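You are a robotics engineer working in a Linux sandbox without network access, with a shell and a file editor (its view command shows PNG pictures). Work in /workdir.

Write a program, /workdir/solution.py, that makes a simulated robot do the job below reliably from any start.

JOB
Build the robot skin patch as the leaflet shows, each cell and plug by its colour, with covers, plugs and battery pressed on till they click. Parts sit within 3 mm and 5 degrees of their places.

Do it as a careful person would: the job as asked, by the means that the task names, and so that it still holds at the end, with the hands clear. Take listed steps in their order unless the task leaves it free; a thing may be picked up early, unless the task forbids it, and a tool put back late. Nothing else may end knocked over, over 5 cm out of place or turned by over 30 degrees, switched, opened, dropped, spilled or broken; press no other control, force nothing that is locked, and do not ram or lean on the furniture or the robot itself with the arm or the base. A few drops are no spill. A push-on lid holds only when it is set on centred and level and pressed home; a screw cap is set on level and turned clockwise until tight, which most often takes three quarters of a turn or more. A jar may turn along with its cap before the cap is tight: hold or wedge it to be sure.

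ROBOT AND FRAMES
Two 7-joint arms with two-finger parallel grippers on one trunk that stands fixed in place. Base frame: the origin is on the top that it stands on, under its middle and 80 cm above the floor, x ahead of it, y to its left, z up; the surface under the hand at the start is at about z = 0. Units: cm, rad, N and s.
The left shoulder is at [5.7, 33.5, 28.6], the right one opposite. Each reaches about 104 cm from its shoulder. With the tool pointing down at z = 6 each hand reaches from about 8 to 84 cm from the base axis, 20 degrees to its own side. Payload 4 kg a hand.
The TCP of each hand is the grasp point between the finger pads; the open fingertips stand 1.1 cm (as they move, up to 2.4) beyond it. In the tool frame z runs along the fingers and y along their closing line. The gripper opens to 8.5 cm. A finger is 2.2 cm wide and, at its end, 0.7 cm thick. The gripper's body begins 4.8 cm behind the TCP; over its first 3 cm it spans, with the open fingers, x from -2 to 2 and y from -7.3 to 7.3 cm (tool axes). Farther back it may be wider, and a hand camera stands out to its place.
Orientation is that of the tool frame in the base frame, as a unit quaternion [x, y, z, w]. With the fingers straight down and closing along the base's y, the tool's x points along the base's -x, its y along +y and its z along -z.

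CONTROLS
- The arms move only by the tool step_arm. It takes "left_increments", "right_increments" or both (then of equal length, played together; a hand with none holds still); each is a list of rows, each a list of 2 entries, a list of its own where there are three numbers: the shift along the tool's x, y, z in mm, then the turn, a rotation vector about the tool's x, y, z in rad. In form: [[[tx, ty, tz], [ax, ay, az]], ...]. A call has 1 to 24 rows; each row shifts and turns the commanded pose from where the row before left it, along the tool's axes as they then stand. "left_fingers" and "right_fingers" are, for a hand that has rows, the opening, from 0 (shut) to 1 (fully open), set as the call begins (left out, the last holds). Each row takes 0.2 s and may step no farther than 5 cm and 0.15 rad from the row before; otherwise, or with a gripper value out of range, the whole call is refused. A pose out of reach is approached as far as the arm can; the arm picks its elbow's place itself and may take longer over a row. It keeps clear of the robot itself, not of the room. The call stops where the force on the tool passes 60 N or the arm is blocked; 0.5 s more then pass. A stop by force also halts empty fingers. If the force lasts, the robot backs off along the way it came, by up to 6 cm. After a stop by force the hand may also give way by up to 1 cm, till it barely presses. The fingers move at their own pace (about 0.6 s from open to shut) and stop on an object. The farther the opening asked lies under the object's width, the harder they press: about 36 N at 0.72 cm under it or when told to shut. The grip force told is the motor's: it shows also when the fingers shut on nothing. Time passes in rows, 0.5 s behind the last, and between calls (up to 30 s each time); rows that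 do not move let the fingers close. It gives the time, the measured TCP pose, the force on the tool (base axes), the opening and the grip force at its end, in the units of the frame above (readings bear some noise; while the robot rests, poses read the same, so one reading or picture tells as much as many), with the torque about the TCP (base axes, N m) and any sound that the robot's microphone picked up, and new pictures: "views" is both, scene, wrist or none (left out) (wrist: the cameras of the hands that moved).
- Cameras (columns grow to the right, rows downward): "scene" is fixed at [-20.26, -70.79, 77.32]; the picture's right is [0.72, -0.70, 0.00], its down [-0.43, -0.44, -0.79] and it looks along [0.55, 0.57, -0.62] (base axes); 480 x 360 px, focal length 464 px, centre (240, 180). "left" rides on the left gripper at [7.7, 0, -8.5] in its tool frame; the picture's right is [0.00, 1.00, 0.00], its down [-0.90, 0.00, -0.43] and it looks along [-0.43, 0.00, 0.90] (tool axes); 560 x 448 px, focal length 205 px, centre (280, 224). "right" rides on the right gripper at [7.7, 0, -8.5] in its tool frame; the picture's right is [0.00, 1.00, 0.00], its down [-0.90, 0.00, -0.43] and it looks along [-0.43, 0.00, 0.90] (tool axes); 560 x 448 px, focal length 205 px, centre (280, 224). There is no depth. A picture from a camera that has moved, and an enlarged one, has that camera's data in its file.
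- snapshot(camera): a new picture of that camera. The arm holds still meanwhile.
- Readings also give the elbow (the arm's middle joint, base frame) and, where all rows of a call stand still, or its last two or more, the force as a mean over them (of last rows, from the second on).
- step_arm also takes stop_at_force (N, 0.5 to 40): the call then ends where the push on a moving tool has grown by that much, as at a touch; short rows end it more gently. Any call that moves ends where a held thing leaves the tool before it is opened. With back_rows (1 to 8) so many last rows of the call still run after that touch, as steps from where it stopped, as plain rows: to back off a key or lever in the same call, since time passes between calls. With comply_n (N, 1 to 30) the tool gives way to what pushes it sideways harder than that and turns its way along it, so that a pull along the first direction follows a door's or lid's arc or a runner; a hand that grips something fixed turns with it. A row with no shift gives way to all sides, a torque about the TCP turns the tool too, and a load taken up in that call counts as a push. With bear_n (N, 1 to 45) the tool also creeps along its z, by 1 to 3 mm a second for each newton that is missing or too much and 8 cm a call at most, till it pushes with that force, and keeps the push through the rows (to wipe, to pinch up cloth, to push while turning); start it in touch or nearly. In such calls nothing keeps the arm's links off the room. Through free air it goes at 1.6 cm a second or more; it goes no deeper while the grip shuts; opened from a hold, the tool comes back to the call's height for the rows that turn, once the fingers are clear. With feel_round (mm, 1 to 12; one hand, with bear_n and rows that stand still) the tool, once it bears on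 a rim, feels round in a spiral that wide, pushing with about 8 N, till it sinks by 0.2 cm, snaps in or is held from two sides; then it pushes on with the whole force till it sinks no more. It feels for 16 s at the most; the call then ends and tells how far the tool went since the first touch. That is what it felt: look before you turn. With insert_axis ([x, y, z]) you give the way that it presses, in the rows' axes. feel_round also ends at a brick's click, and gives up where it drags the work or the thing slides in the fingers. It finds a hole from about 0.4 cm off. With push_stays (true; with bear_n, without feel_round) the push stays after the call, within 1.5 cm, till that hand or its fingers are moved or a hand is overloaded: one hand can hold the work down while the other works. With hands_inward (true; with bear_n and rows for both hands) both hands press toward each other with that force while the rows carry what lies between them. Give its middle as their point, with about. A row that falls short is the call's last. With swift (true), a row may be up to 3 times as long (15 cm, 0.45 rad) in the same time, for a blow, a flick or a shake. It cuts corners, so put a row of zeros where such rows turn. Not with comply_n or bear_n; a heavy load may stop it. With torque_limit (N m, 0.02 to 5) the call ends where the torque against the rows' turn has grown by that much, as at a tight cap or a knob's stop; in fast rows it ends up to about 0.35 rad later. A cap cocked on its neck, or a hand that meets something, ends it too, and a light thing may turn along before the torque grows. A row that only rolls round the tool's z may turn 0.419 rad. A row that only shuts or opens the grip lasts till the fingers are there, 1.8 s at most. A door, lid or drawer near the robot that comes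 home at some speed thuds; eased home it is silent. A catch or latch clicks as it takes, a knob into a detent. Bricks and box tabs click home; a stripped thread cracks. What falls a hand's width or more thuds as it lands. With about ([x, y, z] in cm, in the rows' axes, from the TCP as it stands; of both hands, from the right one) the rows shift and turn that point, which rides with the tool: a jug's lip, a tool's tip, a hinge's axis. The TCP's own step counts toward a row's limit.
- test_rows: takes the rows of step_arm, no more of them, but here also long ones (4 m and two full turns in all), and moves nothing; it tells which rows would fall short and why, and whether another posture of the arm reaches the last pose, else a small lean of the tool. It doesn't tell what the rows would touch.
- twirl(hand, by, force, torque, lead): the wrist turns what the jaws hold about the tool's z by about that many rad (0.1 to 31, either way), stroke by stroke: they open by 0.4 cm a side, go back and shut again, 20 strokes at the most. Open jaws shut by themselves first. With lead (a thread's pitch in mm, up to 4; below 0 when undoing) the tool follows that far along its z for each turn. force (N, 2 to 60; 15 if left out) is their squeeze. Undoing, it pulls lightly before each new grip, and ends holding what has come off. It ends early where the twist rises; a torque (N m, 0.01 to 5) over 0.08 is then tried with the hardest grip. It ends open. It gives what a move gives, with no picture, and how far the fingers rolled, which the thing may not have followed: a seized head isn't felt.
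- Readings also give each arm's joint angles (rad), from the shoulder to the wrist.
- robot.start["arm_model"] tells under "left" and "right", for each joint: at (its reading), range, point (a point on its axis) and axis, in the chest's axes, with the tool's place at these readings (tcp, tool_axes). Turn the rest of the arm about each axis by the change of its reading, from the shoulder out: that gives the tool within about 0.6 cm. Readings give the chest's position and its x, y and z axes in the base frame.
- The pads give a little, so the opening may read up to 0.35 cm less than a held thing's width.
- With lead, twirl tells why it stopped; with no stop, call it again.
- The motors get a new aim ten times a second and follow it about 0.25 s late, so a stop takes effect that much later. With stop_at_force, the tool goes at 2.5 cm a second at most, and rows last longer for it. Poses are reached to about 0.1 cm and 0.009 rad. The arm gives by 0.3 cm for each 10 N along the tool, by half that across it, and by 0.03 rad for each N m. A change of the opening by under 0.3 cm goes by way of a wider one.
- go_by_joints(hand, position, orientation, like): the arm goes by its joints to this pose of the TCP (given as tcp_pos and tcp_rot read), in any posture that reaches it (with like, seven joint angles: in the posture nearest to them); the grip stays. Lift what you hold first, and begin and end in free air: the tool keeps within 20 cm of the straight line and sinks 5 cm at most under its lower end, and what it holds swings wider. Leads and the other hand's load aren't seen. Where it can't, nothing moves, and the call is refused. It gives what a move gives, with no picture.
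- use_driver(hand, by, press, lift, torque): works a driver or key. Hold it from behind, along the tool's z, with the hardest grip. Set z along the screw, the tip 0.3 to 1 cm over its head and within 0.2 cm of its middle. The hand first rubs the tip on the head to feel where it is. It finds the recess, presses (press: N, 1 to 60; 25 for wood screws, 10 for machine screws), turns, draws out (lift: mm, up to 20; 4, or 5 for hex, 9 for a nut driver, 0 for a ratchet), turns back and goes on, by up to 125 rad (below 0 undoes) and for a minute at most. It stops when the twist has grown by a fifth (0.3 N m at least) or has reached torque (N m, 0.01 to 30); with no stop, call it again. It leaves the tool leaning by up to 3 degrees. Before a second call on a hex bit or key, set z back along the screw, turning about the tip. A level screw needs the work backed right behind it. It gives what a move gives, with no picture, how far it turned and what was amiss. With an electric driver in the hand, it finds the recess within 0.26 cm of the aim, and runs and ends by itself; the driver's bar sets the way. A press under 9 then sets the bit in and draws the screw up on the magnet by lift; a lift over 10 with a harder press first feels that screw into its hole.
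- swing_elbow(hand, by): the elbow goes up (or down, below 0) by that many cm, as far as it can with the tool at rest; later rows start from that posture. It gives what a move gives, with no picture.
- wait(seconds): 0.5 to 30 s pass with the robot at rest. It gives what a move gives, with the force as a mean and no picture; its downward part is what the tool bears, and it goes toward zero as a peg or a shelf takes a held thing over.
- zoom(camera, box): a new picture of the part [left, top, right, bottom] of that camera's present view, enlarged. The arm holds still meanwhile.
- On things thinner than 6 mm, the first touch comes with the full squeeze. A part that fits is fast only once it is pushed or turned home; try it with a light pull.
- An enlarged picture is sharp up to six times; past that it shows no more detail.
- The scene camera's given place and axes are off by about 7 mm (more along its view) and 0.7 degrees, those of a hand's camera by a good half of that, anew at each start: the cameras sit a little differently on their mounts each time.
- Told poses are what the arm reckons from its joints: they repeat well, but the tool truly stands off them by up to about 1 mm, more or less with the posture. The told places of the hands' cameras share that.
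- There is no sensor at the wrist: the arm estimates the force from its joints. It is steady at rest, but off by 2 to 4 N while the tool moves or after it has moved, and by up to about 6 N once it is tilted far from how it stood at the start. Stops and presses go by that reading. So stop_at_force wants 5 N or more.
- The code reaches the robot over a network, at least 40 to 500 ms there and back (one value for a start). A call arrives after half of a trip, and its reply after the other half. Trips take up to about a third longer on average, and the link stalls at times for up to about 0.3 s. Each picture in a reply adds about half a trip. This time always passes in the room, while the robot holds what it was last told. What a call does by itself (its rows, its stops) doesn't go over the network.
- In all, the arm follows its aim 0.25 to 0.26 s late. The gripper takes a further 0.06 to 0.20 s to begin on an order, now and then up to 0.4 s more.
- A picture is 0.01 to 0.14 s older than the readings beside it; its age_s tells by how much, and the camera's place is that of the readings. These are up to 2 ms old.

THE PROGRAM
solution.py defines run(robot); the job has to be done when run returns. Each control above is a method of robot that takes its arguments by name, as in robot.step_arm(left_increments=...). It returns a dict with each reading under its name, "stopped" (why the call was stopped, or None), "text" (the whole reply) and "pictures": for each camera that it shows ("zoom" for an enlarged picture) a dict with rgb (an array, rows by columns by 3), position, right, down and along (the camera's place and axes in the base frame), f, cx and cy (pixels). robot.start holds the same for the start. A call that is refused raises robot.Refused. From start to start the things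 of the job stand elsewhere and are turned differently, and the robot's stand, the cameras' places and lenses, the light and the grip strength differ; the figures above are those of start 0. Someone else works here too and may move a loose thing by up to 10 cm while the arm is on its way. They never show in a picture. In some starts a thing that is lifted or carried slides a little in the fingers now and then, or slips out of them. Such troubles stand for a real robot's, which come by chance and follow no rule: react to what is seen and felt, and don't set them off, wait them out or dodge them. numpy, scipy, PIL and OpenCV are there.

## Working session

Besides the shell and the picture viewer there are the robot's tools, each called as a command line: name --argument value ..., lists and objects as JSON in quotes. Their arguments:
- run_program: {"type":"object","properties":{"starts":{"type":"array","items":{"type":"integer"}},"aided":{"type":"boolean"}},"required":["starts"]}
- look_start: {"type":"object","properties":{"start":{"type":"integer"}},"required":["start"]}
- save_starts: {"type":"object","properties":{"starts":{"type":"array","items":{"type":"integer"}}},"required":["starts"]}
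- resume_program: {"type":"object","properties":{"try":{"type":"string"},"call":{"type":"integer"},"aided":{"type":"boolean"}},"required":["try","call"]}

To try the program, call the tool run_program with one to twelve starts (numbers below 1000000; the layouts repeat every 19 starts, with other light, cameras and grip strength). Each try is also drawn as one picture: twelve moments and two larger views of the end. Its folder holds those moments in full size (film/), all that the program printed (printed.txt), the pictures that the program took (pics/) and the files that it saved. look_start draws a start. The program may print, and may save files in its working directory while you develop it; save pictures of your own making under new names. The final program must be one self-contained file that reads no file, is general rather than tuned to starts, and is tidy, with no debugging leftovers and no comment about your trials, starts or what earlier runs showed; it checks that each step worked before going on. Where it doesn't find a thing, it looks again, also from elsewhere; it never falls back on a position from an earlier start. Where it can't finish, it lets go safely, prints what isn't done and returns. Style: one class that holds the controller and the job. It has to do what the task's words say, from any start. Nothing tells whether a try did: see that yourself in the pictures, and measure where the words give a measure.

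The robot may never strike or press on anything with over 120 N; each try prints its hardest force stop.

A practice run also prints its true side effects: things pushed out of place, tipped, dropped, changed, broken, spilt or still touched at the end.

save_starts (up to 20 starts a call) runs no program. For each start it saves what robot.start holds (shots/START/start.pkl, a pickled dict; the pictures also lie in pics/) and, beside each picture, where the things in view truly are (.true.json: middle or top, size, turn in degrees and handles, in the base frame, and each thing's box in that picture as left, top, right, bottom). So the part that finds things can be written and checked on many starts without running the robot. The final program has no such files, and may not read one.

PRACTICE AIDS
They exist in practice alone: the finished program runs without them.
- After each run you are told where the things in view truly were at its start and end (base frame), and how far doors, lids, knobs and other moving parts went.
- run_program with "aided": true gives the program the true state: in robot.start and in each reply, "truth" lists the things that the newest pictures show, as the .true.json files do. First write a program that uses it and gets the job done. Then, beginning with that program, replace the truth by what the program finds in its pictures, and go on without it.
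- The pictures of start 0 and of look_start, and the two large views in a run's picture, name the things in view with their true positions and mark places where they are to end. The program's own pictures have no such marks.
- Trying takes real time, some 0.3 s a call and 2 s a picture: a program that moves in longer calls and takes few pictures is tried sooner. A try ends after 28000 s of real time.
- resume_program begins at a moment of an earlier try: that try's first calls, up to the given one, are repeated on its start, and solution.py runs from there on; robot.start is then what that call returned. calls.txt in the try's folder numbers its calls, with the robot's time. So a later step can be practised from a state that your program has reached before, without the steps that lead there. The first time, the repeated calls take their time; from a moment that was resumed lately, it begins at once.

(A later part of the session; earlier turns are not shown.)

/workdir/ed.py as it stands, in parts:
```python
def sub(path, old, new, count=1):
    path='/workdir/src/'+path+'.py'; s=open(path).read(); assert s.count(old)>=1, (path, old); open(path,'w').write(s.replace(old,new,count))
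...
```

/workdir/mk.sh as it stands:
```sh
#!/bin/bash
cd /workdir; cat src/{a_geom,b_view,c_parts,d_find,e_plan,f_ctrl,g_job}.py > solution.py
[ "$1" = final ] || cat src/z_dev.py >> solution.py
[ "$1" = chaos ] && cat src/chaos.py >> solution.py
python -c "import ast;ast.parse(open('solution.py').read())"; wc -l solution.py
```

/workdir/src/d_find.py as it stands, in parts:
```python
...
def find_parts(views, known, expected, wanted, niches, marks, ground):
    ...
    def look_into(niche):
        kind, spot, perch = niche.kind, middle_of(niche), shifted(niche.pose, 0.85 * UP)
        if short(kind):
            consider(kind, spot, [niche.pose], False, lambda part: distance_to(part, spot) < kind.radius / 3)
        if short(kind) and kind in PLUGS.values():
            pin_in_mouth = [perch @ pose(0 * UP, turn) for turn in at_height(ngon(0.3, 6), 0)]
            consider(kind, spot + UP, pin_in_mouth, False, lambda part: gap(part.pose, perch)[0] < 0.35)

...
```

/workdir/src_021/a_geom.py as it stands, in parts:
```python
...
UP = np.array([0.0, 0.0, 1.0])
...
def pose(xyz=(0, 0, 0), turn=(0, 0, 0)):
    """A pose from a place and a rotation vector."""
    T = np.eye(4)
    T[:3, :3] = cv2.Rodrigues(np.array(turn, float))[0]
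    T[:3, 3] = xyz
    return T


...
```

```bash
cd /workdir && python - <<'E'
from ed import *
sub('d_find','perch @ pose(0 * UP, turn)','perch @ pose(turn=turn)')
E
./mk.sh final && python lint.py | head -20; cat src/a_geom.py src/b_view.py
```

```text
1611 solution.py
undefined kind in with_landed
undefined ground in with_landed
undefined thorough in with_landed
undefined taken in consider
undefined views in consider
undefined known in consider
undefined ground in consider
undefined found in consider
undefined short in look_into
undefined consider in look_into
undefined views in scan
undefined known in scan
undefined plans in scan
undefined marks in scan
undefined ground in scan
undefined consider in scan
undefined found in scan
undefined short in scan
undefined unpack in residuals
undefined spots in residuals
from functools import lru_cache
from itertools import permutations, product, repeat
from types import SimpleNamespace as Record

import cv2
import numpy as np
from scipy.ndimage import binary_fill_holes, gaussian_filter1d
from scipy.optimize import least_squares
from scipy.spatial.transform import Rotation

UP = np.array([0.0, 0.0, 1.0])


# ---------------------------------------------------------------- poses (4 x 4, cm)

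def pose(xyz=(0, 0, 0), turn=(0, 0, 0)):
    """A pose from a place and a rotation vector."""
    T = np.eye(4)
    T[:3, :3] = cv2.Rodrigues(np.array(turn, float))[0]
    T[:3, 3] = xyz
    return T


def spin(angle):
    return pose(turn=(0, 0, angle))


def lean(angle):
    return pose(turn=(0, angle, 0))


def shifted(T, by):
    return pose(by) @ T


def inv(T):
    out = np.eye(4)
    out[:3, :3] = T[:3, :3].T
    out[:3, 3] = -T[:3, :3].T @ T[:3, 3]
    return out


def apply(T, points):
    return np.asarray(points, float) @ T[:3, :3].T + T[:3, 3]


def turn_of(T):
    return Rotation.from_matrix(T[:3, :3]).as_rotvec()


def gap(A, B):
    """Distance and angle between two poses."""
    return np.linalg.norm(A[:3, 3] - B[:3, 3]), np.linalg.norm(turn_of(inv(A) @ B))


def between(A, B, share):
    T = A @ pose(turn=share * turn_of(inv(A) @ B))
    T[:3, 3] += share * (B[:3, 3] - A[:3, 3])
    return T


def swing(a, b):
    """The shortest turn from the direction a to the direction b."""
    axis = np.cross(a, b)
    return pose(turn=unit(axis) * np.arctan2(np.linalg.norm(axis), np.dot(a, b)))


def unit(v):
    v = np.asarray(v, float)
    return v / np.maximum(np.linalg.norm(v, axis=-1, keepdims=True), 1e-9)


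def tool_down(xyz, heading, tilt=0.0):
    """The tool pointing down with its camera toward heading; a positive tilt lowers the camera."""
    return pose(xyz) @ spin(heading) @ lean(tilt) @ pose(turn=(np.pi, 0, 0))


# ---------------------------------------------------------------- shapes

def ngon(radius, n=40, phase=0.0):
    a = phase + 2 * np.pi * np.arange(n) / n
    return radius * np.c_[np.cos(a), np.sin(a)]


def hexagon(across):
    """A hexagon with flats that face along x."""
    return ngon(across / np.sqrt(3), 6, np.pi / 6)


def keyed(width, length, cut):
    """A rectangle with its (+x, +y) corner cut off."""
    x, y = width / 2, length / 2
    return np.array([[-x, -y], [x, -y], [x, y - cut], [x - cut, y], [-x, y]])


def rectangle(width, length):
    return np.array([[-1, -1], [1, -1], [1, 1], [-1, 1]]) * [width / 2, length / 2]


def at_height(outline, z):
    return np.c_[outline, np.full(len(outline), z)]


def edge_samples(starts, ends, side1, side2, smooth, spacing):
    """Rows of point, direction, the two faces' normals and whether the edge shows only as an outline."""
    rows = []
    for a, b, n1, n2 in zip(starts, ends, side1, side2):
        count = max(1, int(np.linalg.norm(b - a) / spacing))
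        points = a + ((np.arange(count) + 0.5) / count)[:, None] * (b - a)
        rows.append(np.c_[points, np.tile(np.r_[unit(b - a), n1, n2, smooth], (count, 1))])
    return np.vstack(rows)


def mark(outline, z, spacing=0.15):
    """The edge of a flat mark on an upward face."""
    ring = at_height(outline, z)
    ups = np.tile(UP, (len(ring), 1))
    return edge_samples(ring, np.roll(ring, -1, 0), ups, ups, 0, spacing)


def underside(outline, z):
    """The edge of a flat mark on a downward face."""
    return moved_edges(mark(outline, -z), lean(np.pi))


def solid(*rings, spacing=0.15, dome=None):
    """A convex solid from (outline, height) rings, bottom first; rings from index dome on are rounded."""
    rings = [at_height(outline, z) for outline, z in rings]
    n = len(rings[0])
    bands = [unit(np.cross(np.roll(a, -1, 0) - a, b - a)) for a, b in zip(rings, rings[1:])]
    faces = [np.tile(-UP, (n, 1))] + bands + [np.tile(UP, (n, 1))]
    edges = [edge_samples(ring, np.roll(ring, -1, 0), faces[k], faces[k + 1], dome is not None and k >= dome, spacing)
             for k, ring in enumerate(rings)]
    edges += [edge_samples(a, b, band, np.roll(band, 1, 0), n > 8, spacing)
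              for a, b, band in zip(rings, rings[1:], bands) if np.linalg.norm(b[0] - a[0]) > spacing]
    normals = np.vstack([-UP] + bands + [UP])
    anchors = np.vstack([rings[0][0]] + rings[:-1] + [rings[-1][0]])
    corners = np.vstack(rings)
    middle = (corners.min(0) + corners.max(0)) / 2
    return Record(edges=np.vstack(edges), normals=normals, offsets=(normals * anchors).sum(1), corners=corners,
                  middle=middle, radius=np.linalg.norm(corners - middle, axis=1).max())


def shell(inner, outer, height):
    """The walls between two outlines."""
    quads = np.stack([inner, outer, np.roll(outer, -1, 0), np.roll(inner, -1, 0)], 1)
    return [solid((quad, 0), (quad, height), spacing=9) for quad in quads]


def shape(solids, marks=(), walls=None):
    """A model of solids and marks. In a hollow one, the walls and not the solids hide its own edges."""
    return Record(solids=solids, walls=walls or solids, edges=np.vstack([s.edges for s in solids] + list(marks)))


def moved_edges(edges, T):
    out = edges.copy()
    out[:, :12] = (edges[:, :12].reshape(-1, 4, 3) @ T[:3, :3].T).reshape(-1, 12)
    out[:, :3] += T[:3, 3]
    return out


def moved_shape(model, T):
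    solids = []
    for s in model.solids:
        normals = s.normals @ T[:3, :3].T
        solids.append(Record(normals=normals, offsets=s.offsets + normals @ T[:3, 3], middle=apply(T, s.middle), radius=s.radius))
    return Record(solids=solids, edges=moved_edges(model.edges, T))


def hidden(points, eye, blockers, margin):
    """Which points have one of the blockers, (pose, solids) pairs grown by margin, between them and the eye."""
    out, ways = np.zeros(len(points), bool), unit(eye - points)
    for T, solids in blockers:
        for s in solids:
            offset = T[:3, :3] @ s.middle + T[:3, 3] - eye
            near = np.flatnonzero((ways @ offset) ** 2 > offset @ offset - (s.radius + 2 * abs(margin)) ** 2)
            if len(near):
                normals = T[:3, :3] @ s.normals.T
                depth, rate = s.offsets + margin - (points[near] - T[:3, 3]) @ normals, (eye - points[near]) @ normals
                t = depth / np.where(np.abs(rate) < 1e-9, 1e-9, rate)
                out[near] |= np.where(rate < 0, t, 0).max(1, initial=0) < np.where(rate >= 0, t, 1).min(1, initial=1)
    return out


# ---------------------------------------------------------------- pictures

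HUES = {"red": (-18, 11, 0.4), "orange": (12, 34, 0.4), "yellow": (37, 65, 0.36), "green": (105, 168, 0.28),
        "teal": (176, 199, 0.45), "blue": (202, 235, 0.25), "purple": (243, 290, 0.28)}


def camera_pose(picture):
    return pose(picture["position"], Rotation.from_matrix(np.c_[picture["right"], picture["down"], picture["along"]]).as_rotvec())


def white_of(rgb):
    """The colour of the bright table top in this picture."""
    pixels = rgb[::4, ::4].reshape(-1, 3).astype(np.float32)
    dimmest = pixels.min(1)
    low, high = np.percentile(dimmest, [75, 92])
    return np.median(pixels[(dimmest >= low) & (dimmest <= high)], 0)


def make_view(picture, T, hand, white):
    """A picture with its camera's pose, the hand that stands in the way as (pose, solids) pairs, and masks of the colours in it."""
    tones = picture["rgb"].astype(np.float32)
    slope = np.linalg.norm(gaussian_filter1d(cv2.blur(tones, (1, 3))[::8], 1.0, axis=1, order=1), axis=2)
    grain = 3.5 * np.percentile(slope / np.sqrt(tones[::8].mean(2) + 20), 40) + 0.02
    hue, purity, value = cv2.split(cv2.cvtColor(cv2.blur(tones, (3, 3)) / white, cv2.COLOR_RGB2HSV))
    masks = {name: ((hue - low) % 360 < high - low) & (purity > least) & (purity * value > 0.07) for name, (low, high, least) in HUES.items()}
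    masks.update(black=(value < 0.45) & (purity * value < 0.085), white=(value > 0.4) & (purity < 0.2))
    return Record(tones=tones, grain=grain, masks=masks, paleness=value * (1 - purity), pose=T, back=inv(T), eye=T[:3, 3],
                  f=picture["f"], centre=np.array([picture["cx"], picture["cy"]]), hand=hand, cut_out=False)


def cut_out(view, colours):
    """The view with nothing in it but the outlines of these colours."""
    mask = binary_fill_holes(np.any([view.masks[colour] for colour in colours], 0))
    return Record(**{**vars(view), "tones": np.float32(100) * np.dstack([mask] * 3), "grain": 1.0, "cut_out": True})


def project(view, points):
    q = apply(view.back, points)
    return view.centre + view.f * q[..., :2] / np.maximum(q[..., 2:], 1e-3)


def on_level(view, pixels, z):
    """Where the rays through these pixels meet the height z."""
    pixels = np.asarray(pixels, float)
    rays = np.concatenate([(pixels - view.centre) / view.f, np.ones(pixels.shape[:-1] + (1,))], -1) @ view.pose[:3, :3].T
    return view.eye + rays * (z - view.eye[2]) / np.minimum(rays[..., 2:], -1e-3)


def sample(image, pixels):
    grid = (pixels - 0.5).astype(np.float32)
    return cv2.remap(image, grid[..., 0], grid[..., 1], cv2.INTER_LINEAR, borderMode=cv2.BORDER_REPLICATE)


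def inside(view, pixels, border=3):
    return ((pixels > border) & (pixels < np.array(view.tones.shape[1::-1]) - border)).all(-1)


def scan_edges(view, model, T, reach, blockers):
    """Looks across each visible edge of the model for the picture's edges, up to reach cm away."""
    edges = moved_edges(model.edges, T)
    sight = unit(view.eye - edges[:, :3])
    facing1, facing2 = (edges[:, 6:9] * sight).sum(1) > 0, (edges[:, 9:12] * sight).sum(1) > 0
    shown = np.where((edges[:, 12] > 0) | view.cut_out, facing1 != facing2, facing1 | facing2)
    shown &= inside(view, project(view, edges[:, :3])) & (np.abs((edges[:, 3:6] * sight).sum(1)) < 0.97)
    index = np.flatnonzero(shown)
    P = edges[index, :3]
    behind = P - 8 * view.cut_out * sight[index]
    index = index[~(hidden(behind, view.eye, [(T, model.walls)], -0.01) | hidden(P, view.eye, view.hand + blockers, 0.08))]
    if len(index) < 8:
        return None
    P, along = edges[index, :3], edges[index, 3:6]
    pixels = project(view, P)
    along = unit(project(view, P + 0.01 * along) - pixels)
    across = along[:, ::-1] * [1, -1]
    scale = view.f / np.median(apply(view.back, P)[:, 2])
    half = int(reach * scale) + 4
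    steps = np.arange(-half, half + 1.0)
    lines = pixels[:, None] + steps[None, :, None] * across[:, None]
    stride = max(1.0, 0.03 * scale)
    profile = sum(sample(view.tones, lines + k * stride * along[:, None]) for k in (-1, 0, 1)) / 3
    slope = np.linalg.norm(gaussian_filter1d(profile, 1.0, axis=1, order=1), axis=2)
    before, here, after = slope[:, :-2], slope[:, 1:-1], slope[:, 2:]
    contrast = here / np.sqrt(profile[:, 1:-1].mean(2) + 20)
    peaks = np.where((here > before) & (here >= after), contrast, 0)
    offsets = steps[1:-1] + 0.5 * (before - after) / np.minimum(before - 2 * here + after, -1e-9)
    best = np.argsort(-peaks, axis=1)[:, :6]
    strength = np.take_along_axis(peaks, best, 1)
    floor = view.grain
    weights = strength ** 2 / (strength ** 2 + floor ** 2) * (0.5 + 0.5 * strength / (strength + 5 * floor))
    places = (pixels * across).sum(1)[:, None] + np.take_along_axis(np.clip(offsets, -half, half), best, 1)
    return Record(view=view, index=index, points=model.edges[index, :3], across=across, places=places,
                  weights=weights, scale=scale)


def misses(scan, T):
    """How far, in cm, each found edge lies from the model's edge at pose T."""
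    return (scan.places - (project(scan.view, apply(T, scan.points)) * scan.across).sum(1)[:, None]) / scan.scale


def support(scans, T):
    """The share of the model's visible edges that the pictures confirm."""
    return np.mean([(s.weights * np.exp(-0.5 * (misses(s, T) / (0.01 + 0.6 / s.scale)) ** 2)).max(1).mean() for s in scans])


def settle(scans, T, widths, prior, stiffness):
    """Moves the pose onto the found edges, matching them within ever smaller widths."""
    for width in widths:
        H = np.zeros((6, 6))
        g = np.zeros(6)
        for s in scans:
            sigma = max(width, 0.006 + 0.45 / s.scale)
            miss = misses(s, T)
            share = s.weights * np.exp(-0.5 * (miss / sigma) ** 2)
            share /= share.sum(1, keepdims=True) + 0.15
            P = apply(T, s.points)
            q = apply(s.view.back, P)
            slope = np.c_[s.across, -(s.across * q[:, :2]).sum(1) / q[:, 2]] * (s.view.f / s.scale / q[:, 2:])
            slope = slope @ s.view.back[:3, :3]
            J = np.c_[slope, np.cross(P - T[:3, 3], slope)] / (3 * sigma)
            H += J.T @ (J * share.sum(1)[:, None])
            g += J.T @ (share * miss).sum(1) / (3 * sigma)
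        off = np.r_[prior[:3, 3] - T[:3, 3], cv2.Rodrigues(prior[:3, :3] @ T[:3, :3].T)[0].ravel()]
        step = np.linalg.solve(H + stiffness, g + stiffness @ off)
        T = pose(T[:3, 3] + step[:3], step[3:]) @ pose(-T[:3, 3]) @ T
    return T


def leeway(shift, turn, axes=np.eye(4)):
    """How firmly a fit keeps to its prior: the spreads of place and turn along the given axes."""
    R = np.kron(np.eye(2), axes[:3, :3])
    return R @ np.diag(1 / np.r_[np.ones(3) * shift, np.ones(3) * turn] ** 2) @ R.T


def fit(views, model, T, reach, stiffness, blockers=(), prior=None):
    """The model's pose near T that best fits the pictures' edges, and how well it does."""
    prior = T if prior is None else prior
    for span in (reach, reach / 2.5, reach / 6):
        scans = [s for s in (scan_edges(v, model, T, 1.5 * span + 0.05, list(blockers)) for v in views) if s]
        if not scans:
            return T, 0.0
        T = settle(scans, T, np.geomspace(span / 2, span / 10, 6), prior, stiffness)
    T = settle(scans, T, [0] * 4, prior, stiffness)
    return T, support(scans, T)


def evidence(views, model, T, blockers=()):
    """How much the pictures speak for the model at T: unlike a fit's score, it grows with the number of edges confirmed."""
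    scans = [s for s in (scan_edges(v, model, T, 0.15, list(blockers)) for v in views) if s]
    return sum((support([s], T) - 0.25) * len(s.index) for s in scans)
```

```bash
cd /workdir && cat src/e_plan.py
```

```text
# ---------------------------------------------------------------- the arms

SIDES = {"left": 1, "right": -1}
SHOULDERS = {hand: np.array([6.0, 33.0 * side, 28.58]) for hand, side in SIDES.items()}
UPPER_ARM, FOREARM, WRIST = 42.08, 31.43, 30.95
FULL_OPENING, PICK_PLAY, PLACE_PLAY = 8.5, 0.9, 0.5


def fingertip(width):
    """How far the fingertips stand beyond the TCP at this opening."""
    return np.sqrt(5.75 ** 2 - (width / 2 - 0.565) ** 2) - 3.3


def hand_boxes(width):
    """The x, y and z ranges of the boxes that enclose the fingers, and of those for the rest of the hand."""
    h, t = width / 2, fingertip(width)
    finger = [((-1.1, 1.1), (h, h + 0.65), (t - 3.75, t)), ((-0.75, 0.75), (h + 0.65, h + 1.25), (t - 3.75, t - 0.7)),
              ((-1.45, 1.45), (h, h + 1.9), (t - 5.8, t - 3.75))]
    link = [((-1.45, 1.45), (h + 1.9, h + 3.3), (t - 5.8, t - 4.3)), ((-2, 2), (1, 6.3 + width / 8), (-9.3, t - 5.8))]
    body = [((-3.75, 3.75), (-3.75, 3.75), (-26, -9.8)), ((-4.8, 4.8), (-4.8, 4.8), (-36, -26)), ((-5.5, -3), (-1.6, 1.6), (-12.2, -8.2)),
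            ((3.7, 10), (-1.4, 1.4), (-12.6, -8.2)), ((3, 8.1), (-4.6, 4.6), (-17.3, -13.2))]
    both = lambda boxes: boxes + [(x, (-y[1], -y[0]), z) for x, y, z in boxes]
    return both(finger), both(link) + body


def box_points(boxes, spacing):
    """Points on the faces of the boxes."""
    points = []
    for box in boxes:
        grid = np.stack(np.meshgrid(*[np.linspace(a, b, int((b - a) / spacing) + 2) for a, b in box]), -1).reshape(-1, 3)
        points.append(grid[np.isclose(grid[:, :, None], np.array(box)).any((1, 2))])
    return np.vstack(points)


@lru_cache(maxsize=None)
def hand_points(width):
    fingers, rest = hand_boxes(width)
    return box_points(fingers, 0.4), box_points(rest, 1.3)


@lru_cache(maxsize=None)
def hand_solids(width):
    """The parts of the hand that its own camera sees."""
    fingers, rest = hand_boxes(width)
    outline = lambda x, y: np.array([[x[0], y[0]], [x[1], y[0]], [x[1], y[1]], [x[0], y[1]]])
    return [solid((outline(x, y), z[0]), (outline(x, y), z[1]), spacing=9) for x, y, z in fingers + rest[:4]]


def posture(hand, T):
    """The joint angles, with the elbow straight over the reach, that put the tool at T (which may be a stack of poses)."""
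    wrist = T[..., :3, 3] - WRIST * T[..., :3, 2] - SHOULDERS[hand]
    reach = np.linalg.norm(wrist, axis=-1)
    elbow = np.arccos(np.clip((reach ** 2 - UPPER_ARM ** 2 - FOREARM ** 2) / (2 * UPPER_ARM * FOREARM), -1, 1))
    azimuth = np.arctan2(wrist[..., 1], wrist[..., 0])
    shoulder = np.arccos(wrist[..., 2] / reach) - np.arctan2(FOREARM * np.sin(elbow), UPPER_ARM + FOREARM * np.cos(elbow))
    forearm = Rotation.from_euler("ZY", np.c_[np.ravel(azimuth), np.ravel(shoulder + elbow)]).as_matrix()
    R = forearm.reshape(T.shape[:-2] + (3, 3)).swapaxes(-1, -2) @ T[..., :3, :3] * [-1, -1, 1]
    sign = np.where(R[..., 0, 2] < 0, -1, 1)
    yaw, bend = np.arctan2(sign * R[..., 1, 2], sign * R[..., 0, 2]), sign * np.arccos(np.clip(R[..., 2, 2], -1, 1))
    roll = np.arctan2(sign * R[..., 2, 1], -sign * R[..., 2, 0])
    side = SIDES[hand]
    return np.stack([-side * azimuth, shoulder, 0 * elbow, elbow, side * yaw, bend, side * roll], -1)


def strain(hand, T):
    """How awkward the tool pose is for the arm: 0 at ease, infinite out of reach."""
    azimuth, _, _, elbow, yaw, bend, roll = np.moveaxis(posture(hand, T), -1, 0)
    twist = np.maximum(np.abs(yaw + roll), np.abs(roll))
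    tilt = np.arccos(np.clip(-T[..., 2, 2], -1, 1))
    cost = (np.clip((elbow - 2.3) / 0.2, 0, None) ** 2 + np.clip(1.3 - elbow, 0, None) + (twist / 2.7) ** 4
            + np.clip(1 - bend / 0.3, 0, 1) + np.clip(np.abs(bend) - 1.5, 0, None) + 0.8 * tilt ** 2)
    wrist = T[..., :3, 3] - WRIST * T[..., :3, 2]
    room = np.minimum(np.linalg.norm(wrist[..., :2] - SHOULDERS[hand][:2] * [1, -1], axis=-1) - 19, np.linalg.norm(wrist[..., :2], axis=-1) - 14)
    cost += np.clip(1 - room / 4, 0, None)
    reached = (room > 0) & (elbow < 2.49) & (elbow > 0.5) & (np.abs(bend) < 1.92) & (twist < 2.8) & (tilt < 1.25) & (np.abs(azimuth) < 2.3)
    return np.where(reached, cost, np.inf)


def stance(hand, xyz, slant, twist):
    """The tool at xyz, its wrist slanted out from over it, turned by twist from having the camera on the far side."""
    back = np.r_[slant, np.sqrt(1 - np.dot(slant, slant))]
    wrist = xyz + WRIST * back - SHOULDERS[hand]
    return pose(xyz) @ swing(UP, back) @ tool_down((0, 0, 0), np.arctan2(wrist[1], wrist[0]) + twist)


def parked(hand):
    return stance(hand, np.array([26.0, 54.0 * SIDES[hand], 26.0]), np.zeros(2), 0)


def route(hand, A, B):
    """Poses from A to B that keep the wrist within its turning range and far enough from the shoulder."""
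    ends = []
    for T in (A, B):
        rest = inv(stance(hand, T[:3, 3], -T[:2, 2], 0)) @ T
        ends.append(np.r_[T[:3, 3], -T[:2, 2], -np.arctan2(rest[1, 0], rest[0, 0])])
    change = ends[1] - ends[0]
    count = int(np.ceil(max(np.linalg.norm(change[:3]) / 3.2, np.linalg.norm(change[3:]) / 0.11, 1)))
    poses = []
    for k in range(1, count):
        state = ends[0] + change * k / count
        xyz, slant = state[:3], state[3:5]
        wrist = xyz + WRIST * np.r_[slant, np.sqrt(1 - slant @ slant)] - SHOULDERS[hand]
        lacking = np.sqrt(max(26.0 ** 2 - wrist[2] ** 2, 0)) - np.linalg.norm(wrist[:2])
        poses.append(stance(hand, xyz + max(lacking, 0) * unit(wrist * [1, 1, 0]), slant, state[5]))
    return [A] + poses + [B]


# ---------------------------------------------------------------- room and grasps

MAP_CORNER, MAP_SIZE, MAP_CELL = np.array([-15.0, -90.0]), np.array([900, 1800]), 0.1
MARGINS = ((0.1, 0.08), (0.3, 0.14), (0.6, 0.2), (1.2, 0.25))
POSTS = [ngon(4.5, 24) + [6, 33], ngon(4.5, 24) + [6, -33], ngon(5.0, 24), rectangle(6, 20)]


def make_relief(slabs, parts, far, posts=True):
    """A height map of (outline, height) slabs and parts, also grown by each margin; beyond x = far lies unknown clutter."""
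    slabs = list(slabs) + [(outline, 50.0) for outline in POSTS if posts]
    for part in parts:
        slabs += [(corners[:, :2], corners[:, 2].max()) for corners in (apply(part.pose, s.corners) for s in part.kind.model.solids)]
    heights = np.zeros(MAP_SIZE, np.float32)
    for outline, height in sorted(slabs, key=lambda slab: slab[1]):
        cells = np.round(((outline - MAP_CORNER) / MAP_CELL)[:, ::-1] * 16).astype(np.int32)
        cv2.fillConvexPoly(heights, cv2.convexHull(cells), float(height), shift=4)
    disc = lambda radius: cv2.getStructuringElement(cv2.MORPH_ELLIPSE, (2 * round(radius / MAP_CELL) + 1,) * 2)
    return Record(heights=heights, far=far, grown=np.stack([cv2.dilate(heights, disc(wide)) + high for wide, high in MARGINS], -1))


def map_cells(points):
    cells = np.clip(np.round((points[..., :2] - MAP_CORNER) / MAP_CELL).astype(int), 0, MAP_SIZE - 1)
    return cells[..., 0], cells[..., 1]


def headroom(relief, points):
    """The least height of the points over the map, for each of the margins."""
    return (points[:, 2:] - relief.grown[map_cells(points)]).min(0)


def overhang(relief, points):
    """How far the points reach into the clutter behind the work, which leans away from it."""
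    return max((points[:, 0] - 0.55 * points[:, 2]).max() - relief.far, 0)


def crowding(relief, T, width):
    """How near the hand at T comes to anything: 0 well clear, infinite in touch."""
    fingers, rest = hand_points(round(width, 1))
    cost = (np.inf, 2.0, 0.5, 0.1, 0.0)[(headroom(relief, apply(T, fingers)) > 0).sum()]
    if cost < np.inf:
        rest = apply(T, rest)
        cost += (np.inf, np.inf, np.inf, 0.5, 0.0)[(headroom(relief, rest) > 0).sum()] + (overhang(relief, rest) / 2) ** 2
    return cost


def way_out(T):
    """The most upward direction along which a part can slide between the pads of the tool at T."""
    return unit(UP - T[2, 1] * T[:3, 1])


def grip_table(kind):
    """Ways to hold a part, as tool poses in its frame by grip and by turn of the part, with each grip's width and weakness."""
    rows = []
    for rank, hold in enumerate(kind.holds):
        (length, height), tip = hold.size, fingertip(hold.width)
        xs, zs = np.meshgrid(np.linspace(-length / 2, length / 2, 1 + int(length / 0.1)), np.linspace(-height / 2, height / 2, 18))
        face = np.c_[xs.ravel(), 0 * xs.ravel(), zs.ravel()]
        scale = height * (length / 1.8 if length else 1) / len(face)
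        alongs = (0, -1.5, 1.5, -3, 3) if length > 8 else (0,)
        flips = (0,) if kind.order > 1 and hold.frame[2, 2] > 0.5 else (0, np.pi)
        for pitch, depth, side, along in product(hold.pitches, np.arange(-0.6, 0.75, 0.1), (0, -0.35, 0.35, -0.7, 0.7), alongs):
            G = tool_down([along, 0, 0], 0, pitch) @ pose([side, 0, depth - tip])
            x, _, z = apply(inv(G), face).T
            weights = np.clip(np.minimum(1.1 - np.abs(x), tip - z) / 0.4, 0, 1)
            if weights.sum() * scale > 0.22:
                off_middle = abs(np.average(face[:, 0], weights=weights)) / max(length / 4, 1) + 0.3 * abs(side)
                weakness = 0.5 / min(weights.sum() * scale, 1.1) + off_middle + 0.05 * depth + 3 * rank
                rows += [(hold.frame @ spin(flip) @ G, hold.width, weakness) for flip in flips]
    grips, widths, weakness = map(np.array, zip(*rows))
    turns = np.array([spin(2 * np.pi * k / kind.order) for k in range(kind.order)])
    return Record(grips=turns @ grips[:, None], widths=widths, weakness=weakness)


def wariness(tools, hand, failed):
    """What speaks against picking with these tool poses: failed picks that closed along the same line, the more so if quite the same."""
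    in_line, same = np.zeros((2, *tools.shape[:-2]))
    for other, T in failed:
        if other:
            near = np.linalg.norm((tools - T)[..., :3, :] @ [0, 0, fingertip(0), 1], axis=-1) < 2
            alike = (tools[..., :3, :3] * T[:3, :3]).sum(-2)
            in_line += near * (np.abs(alike[..., 1]) > 0.8)
            same += near * (alike.sum(-1) > 2.85) * (other == hand)
    return 1.5 * (in_line ** 2 + same)


def plan_move(kind, table, start, goals, dues, relief, ready, failed):
    """The easiest way for a hand, if possible the ready one, to take a part at start and hold it at one of the goals; or None.
    Each goal costs its due besides."""
    def effort(hand, T, rows):
        tools, width = T @ table.grips[rows], table.widths[rows, None]
        lowest = tools[..., 2, 3] + fingertip(width) * tools[..., 2, 2] - 1.1 * np.abs(tools[..., 2, 0]) - width / 2 * np.abs(tools[..., 2, 1])
        usable = (lowest > apply(T, kind.corners)[:, 2].min() + 0.1) & (tools[..., 2, 2] < -0.3)
        costs = np.full(usable.shape, np.inf)
        costs[usable] = strain(hand, tools[usable]) if usable.any() else 0
        return costs

    def cheapest(costs, tool_at, width, limit):
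        choice = None
        for index in np.argsort(costs):
            if costs[index] >= limit:
                break
            cost = costs[index] + crowding(relief, tool_at(index), width)
            if cost < limit:
                limit, choice = cost, index
        return choice, limit

    best, least = None, 16.0
    for hand in sorted(SIDES, key=lambda hand: hand != ready):
        picking = effort(hand, start, slice(None)) + 1.5 * (hand != ready) + wariness(start @ table.grips, hand, failed)
        rows = np.flatnonzero(picking.min(1) < least)
        placing = np.hstack([effort(hand, goal, rows) + due for goal, due in zip(goals, dues)])
        bounds = table.weakness[rows] + picking[rows].min(1) + placing.min(1)
        for k in np.argsort(bounds):
            if bounds[k] >= least:
                break
            grips, width, weakness = table.grips[rows[k]], table.widths[rows[k]], table.weakness[rows[k]]
            pick_at, place_at = lambda i: start @ grips[i], lambda i: goals[i // kind.order] @ grips[i % kind.order]
            first, spent = cheapest(weakness + picking[rows[k]], pick_at, width + PICK_PLAY, least - placing[k].min())
            if first is None:
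                continue
            second, spent = cheapest(spent + placing[k], place_at, width + PLACE_PLAY, least)
            if second is not None:
                least = spent
                best = Record(hand=hand, pick=pick_at(first), place=place_at(second), goal=goals[second // kind.order], width=width, cost=spent)
    return best


def plan_touch(point, relief, ready):
    """A hand, if possible the ready one, and its pose, if possible upright, that has the shut fingertips' lowest edge at the point."""
    options = []
    for hand, slant, twist in product(SIDES, [np.zeros(2), *ngon(0.4, 8), *ngon(0.65, 8)], np.arange(-8, 9) * 0.25):
        T = stance(hand, point, slant, twist)
        T = T @ pose(-np.r_[np.clip(-5 * T[2, :2], [-1.1, -0.65], [1.1, 0.65]), fingertip(0)])
        cost = 2 * (hand != ready) + 9 * np.hypot(*slant) + strain(hand, T) + min(crowding(relief, shifted(T, -0.6 * UP), 0), 8)
        options.append((cost, hand, T))
    return min(options, key=lambda option: option[0])[1:]


def aligned(load, goal, near):
    """The tool pose closest to near that has the held part at goal, or at a turn of it that looks the same."""
    kind, T = load.kind, inv(goal) @ near @ load.pose
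    T = swing(T[:3, 2], UP) @ T
    angle, step = np.arctan2(T[1, 0], T[0, 0]), 2 * np.pi / kind.order
    return goal @ spin(angle if kind.order > 6 else step * round(angle / step)) @ inv(load.pose)


def best_aligned(hand, load, goal, near, relief):
    """As aligned, but another of the turns where the arm or the fingers have no room; None if none has."""
    kind, first = load.kind, aligned(load, goal, near)
    options = [goal @ spin(2 * np.pi * k / kind.order) @ inv(goal) @ first for k in range(kind.order)]
    costs = [strain(hand, T) + crowding(relief, shifted(T, 0.35 * UP), load.width + 0.2) + 3 * (k > 0) for k, T in enumerate(options)]
    return options[np.argmin(costs)] if min(costs) < 20 else None


def viewpoints(hand, point, distance, relief):
    """Two tool poses, side by side, from which the hand's camera sees the point."""
    outward = unit((point - SHOULDERS[hand])[:2])
    pairs = [[stance(hand, point, slant * outward, twist) @ pose([-ahead, side, -distance]) for side in (-0.4 * distance, 0.4 * distance)]
             for ahead, slant, twist in product((2, 6), (0, 0.3, 0.55), (0, 0.8, -0.8, 1.6, -1.6))]
    return min(pairs, key=lambda pair: sum(strain(hand, T) + 3 * crowding(relief, T, FULL_OPENING) for T in pair))


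def free_spots(kind, relief, around):
    """Up to three spots on the mats near the given place with room for the part and, where it can be had, for the fingers."""
    reach, spots = np.linalg.norm(kind.corners - kind.middle, axis=1).max(), []
    tight, wide = (np.vstack([ngon(r, 30) for r in np.arange(0, radius, 0.4)]) for radius in (reach + 0.8, reach + 3))
    rise = lambda spot, disc: relief.heights[map_cells(spot + disc)] - MAT
    grid = [spot for spot in map(np.array, product(np.arange(18, 42, 1.5), np.arange(-57, 58, 1.5))) if np.abs(rise(spot, tight)).max() < 0.01]
    for spot in sorted(grid, key=lambda spot: np.linalg.norm(spot - around) + 25 * (rise(spot, wide).max() > 0.01)):
        if len(spots) < 3 and all(np.linalg.norm(spot - other[:2]) > 7 for other in spots):
            spots.append(np.r_[spot, MAT])
    return spots
```

```bash
cd /workdir && ./mk.sh final && cp -r src src_023 && cp solution.py tmp/solution_023.py && grep -n "open(\|pickle\|truth\|chaos" solution.py; tail -8 solution.py
```

```text
1611 solution.py

def run(robot):
    builder = SkinPatchBuilder(robot)
    try:
        builder.build()
    except robot.Refused as refusal:
        print("Stopped by a refused call:", refusal)
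    builder.finish()
```

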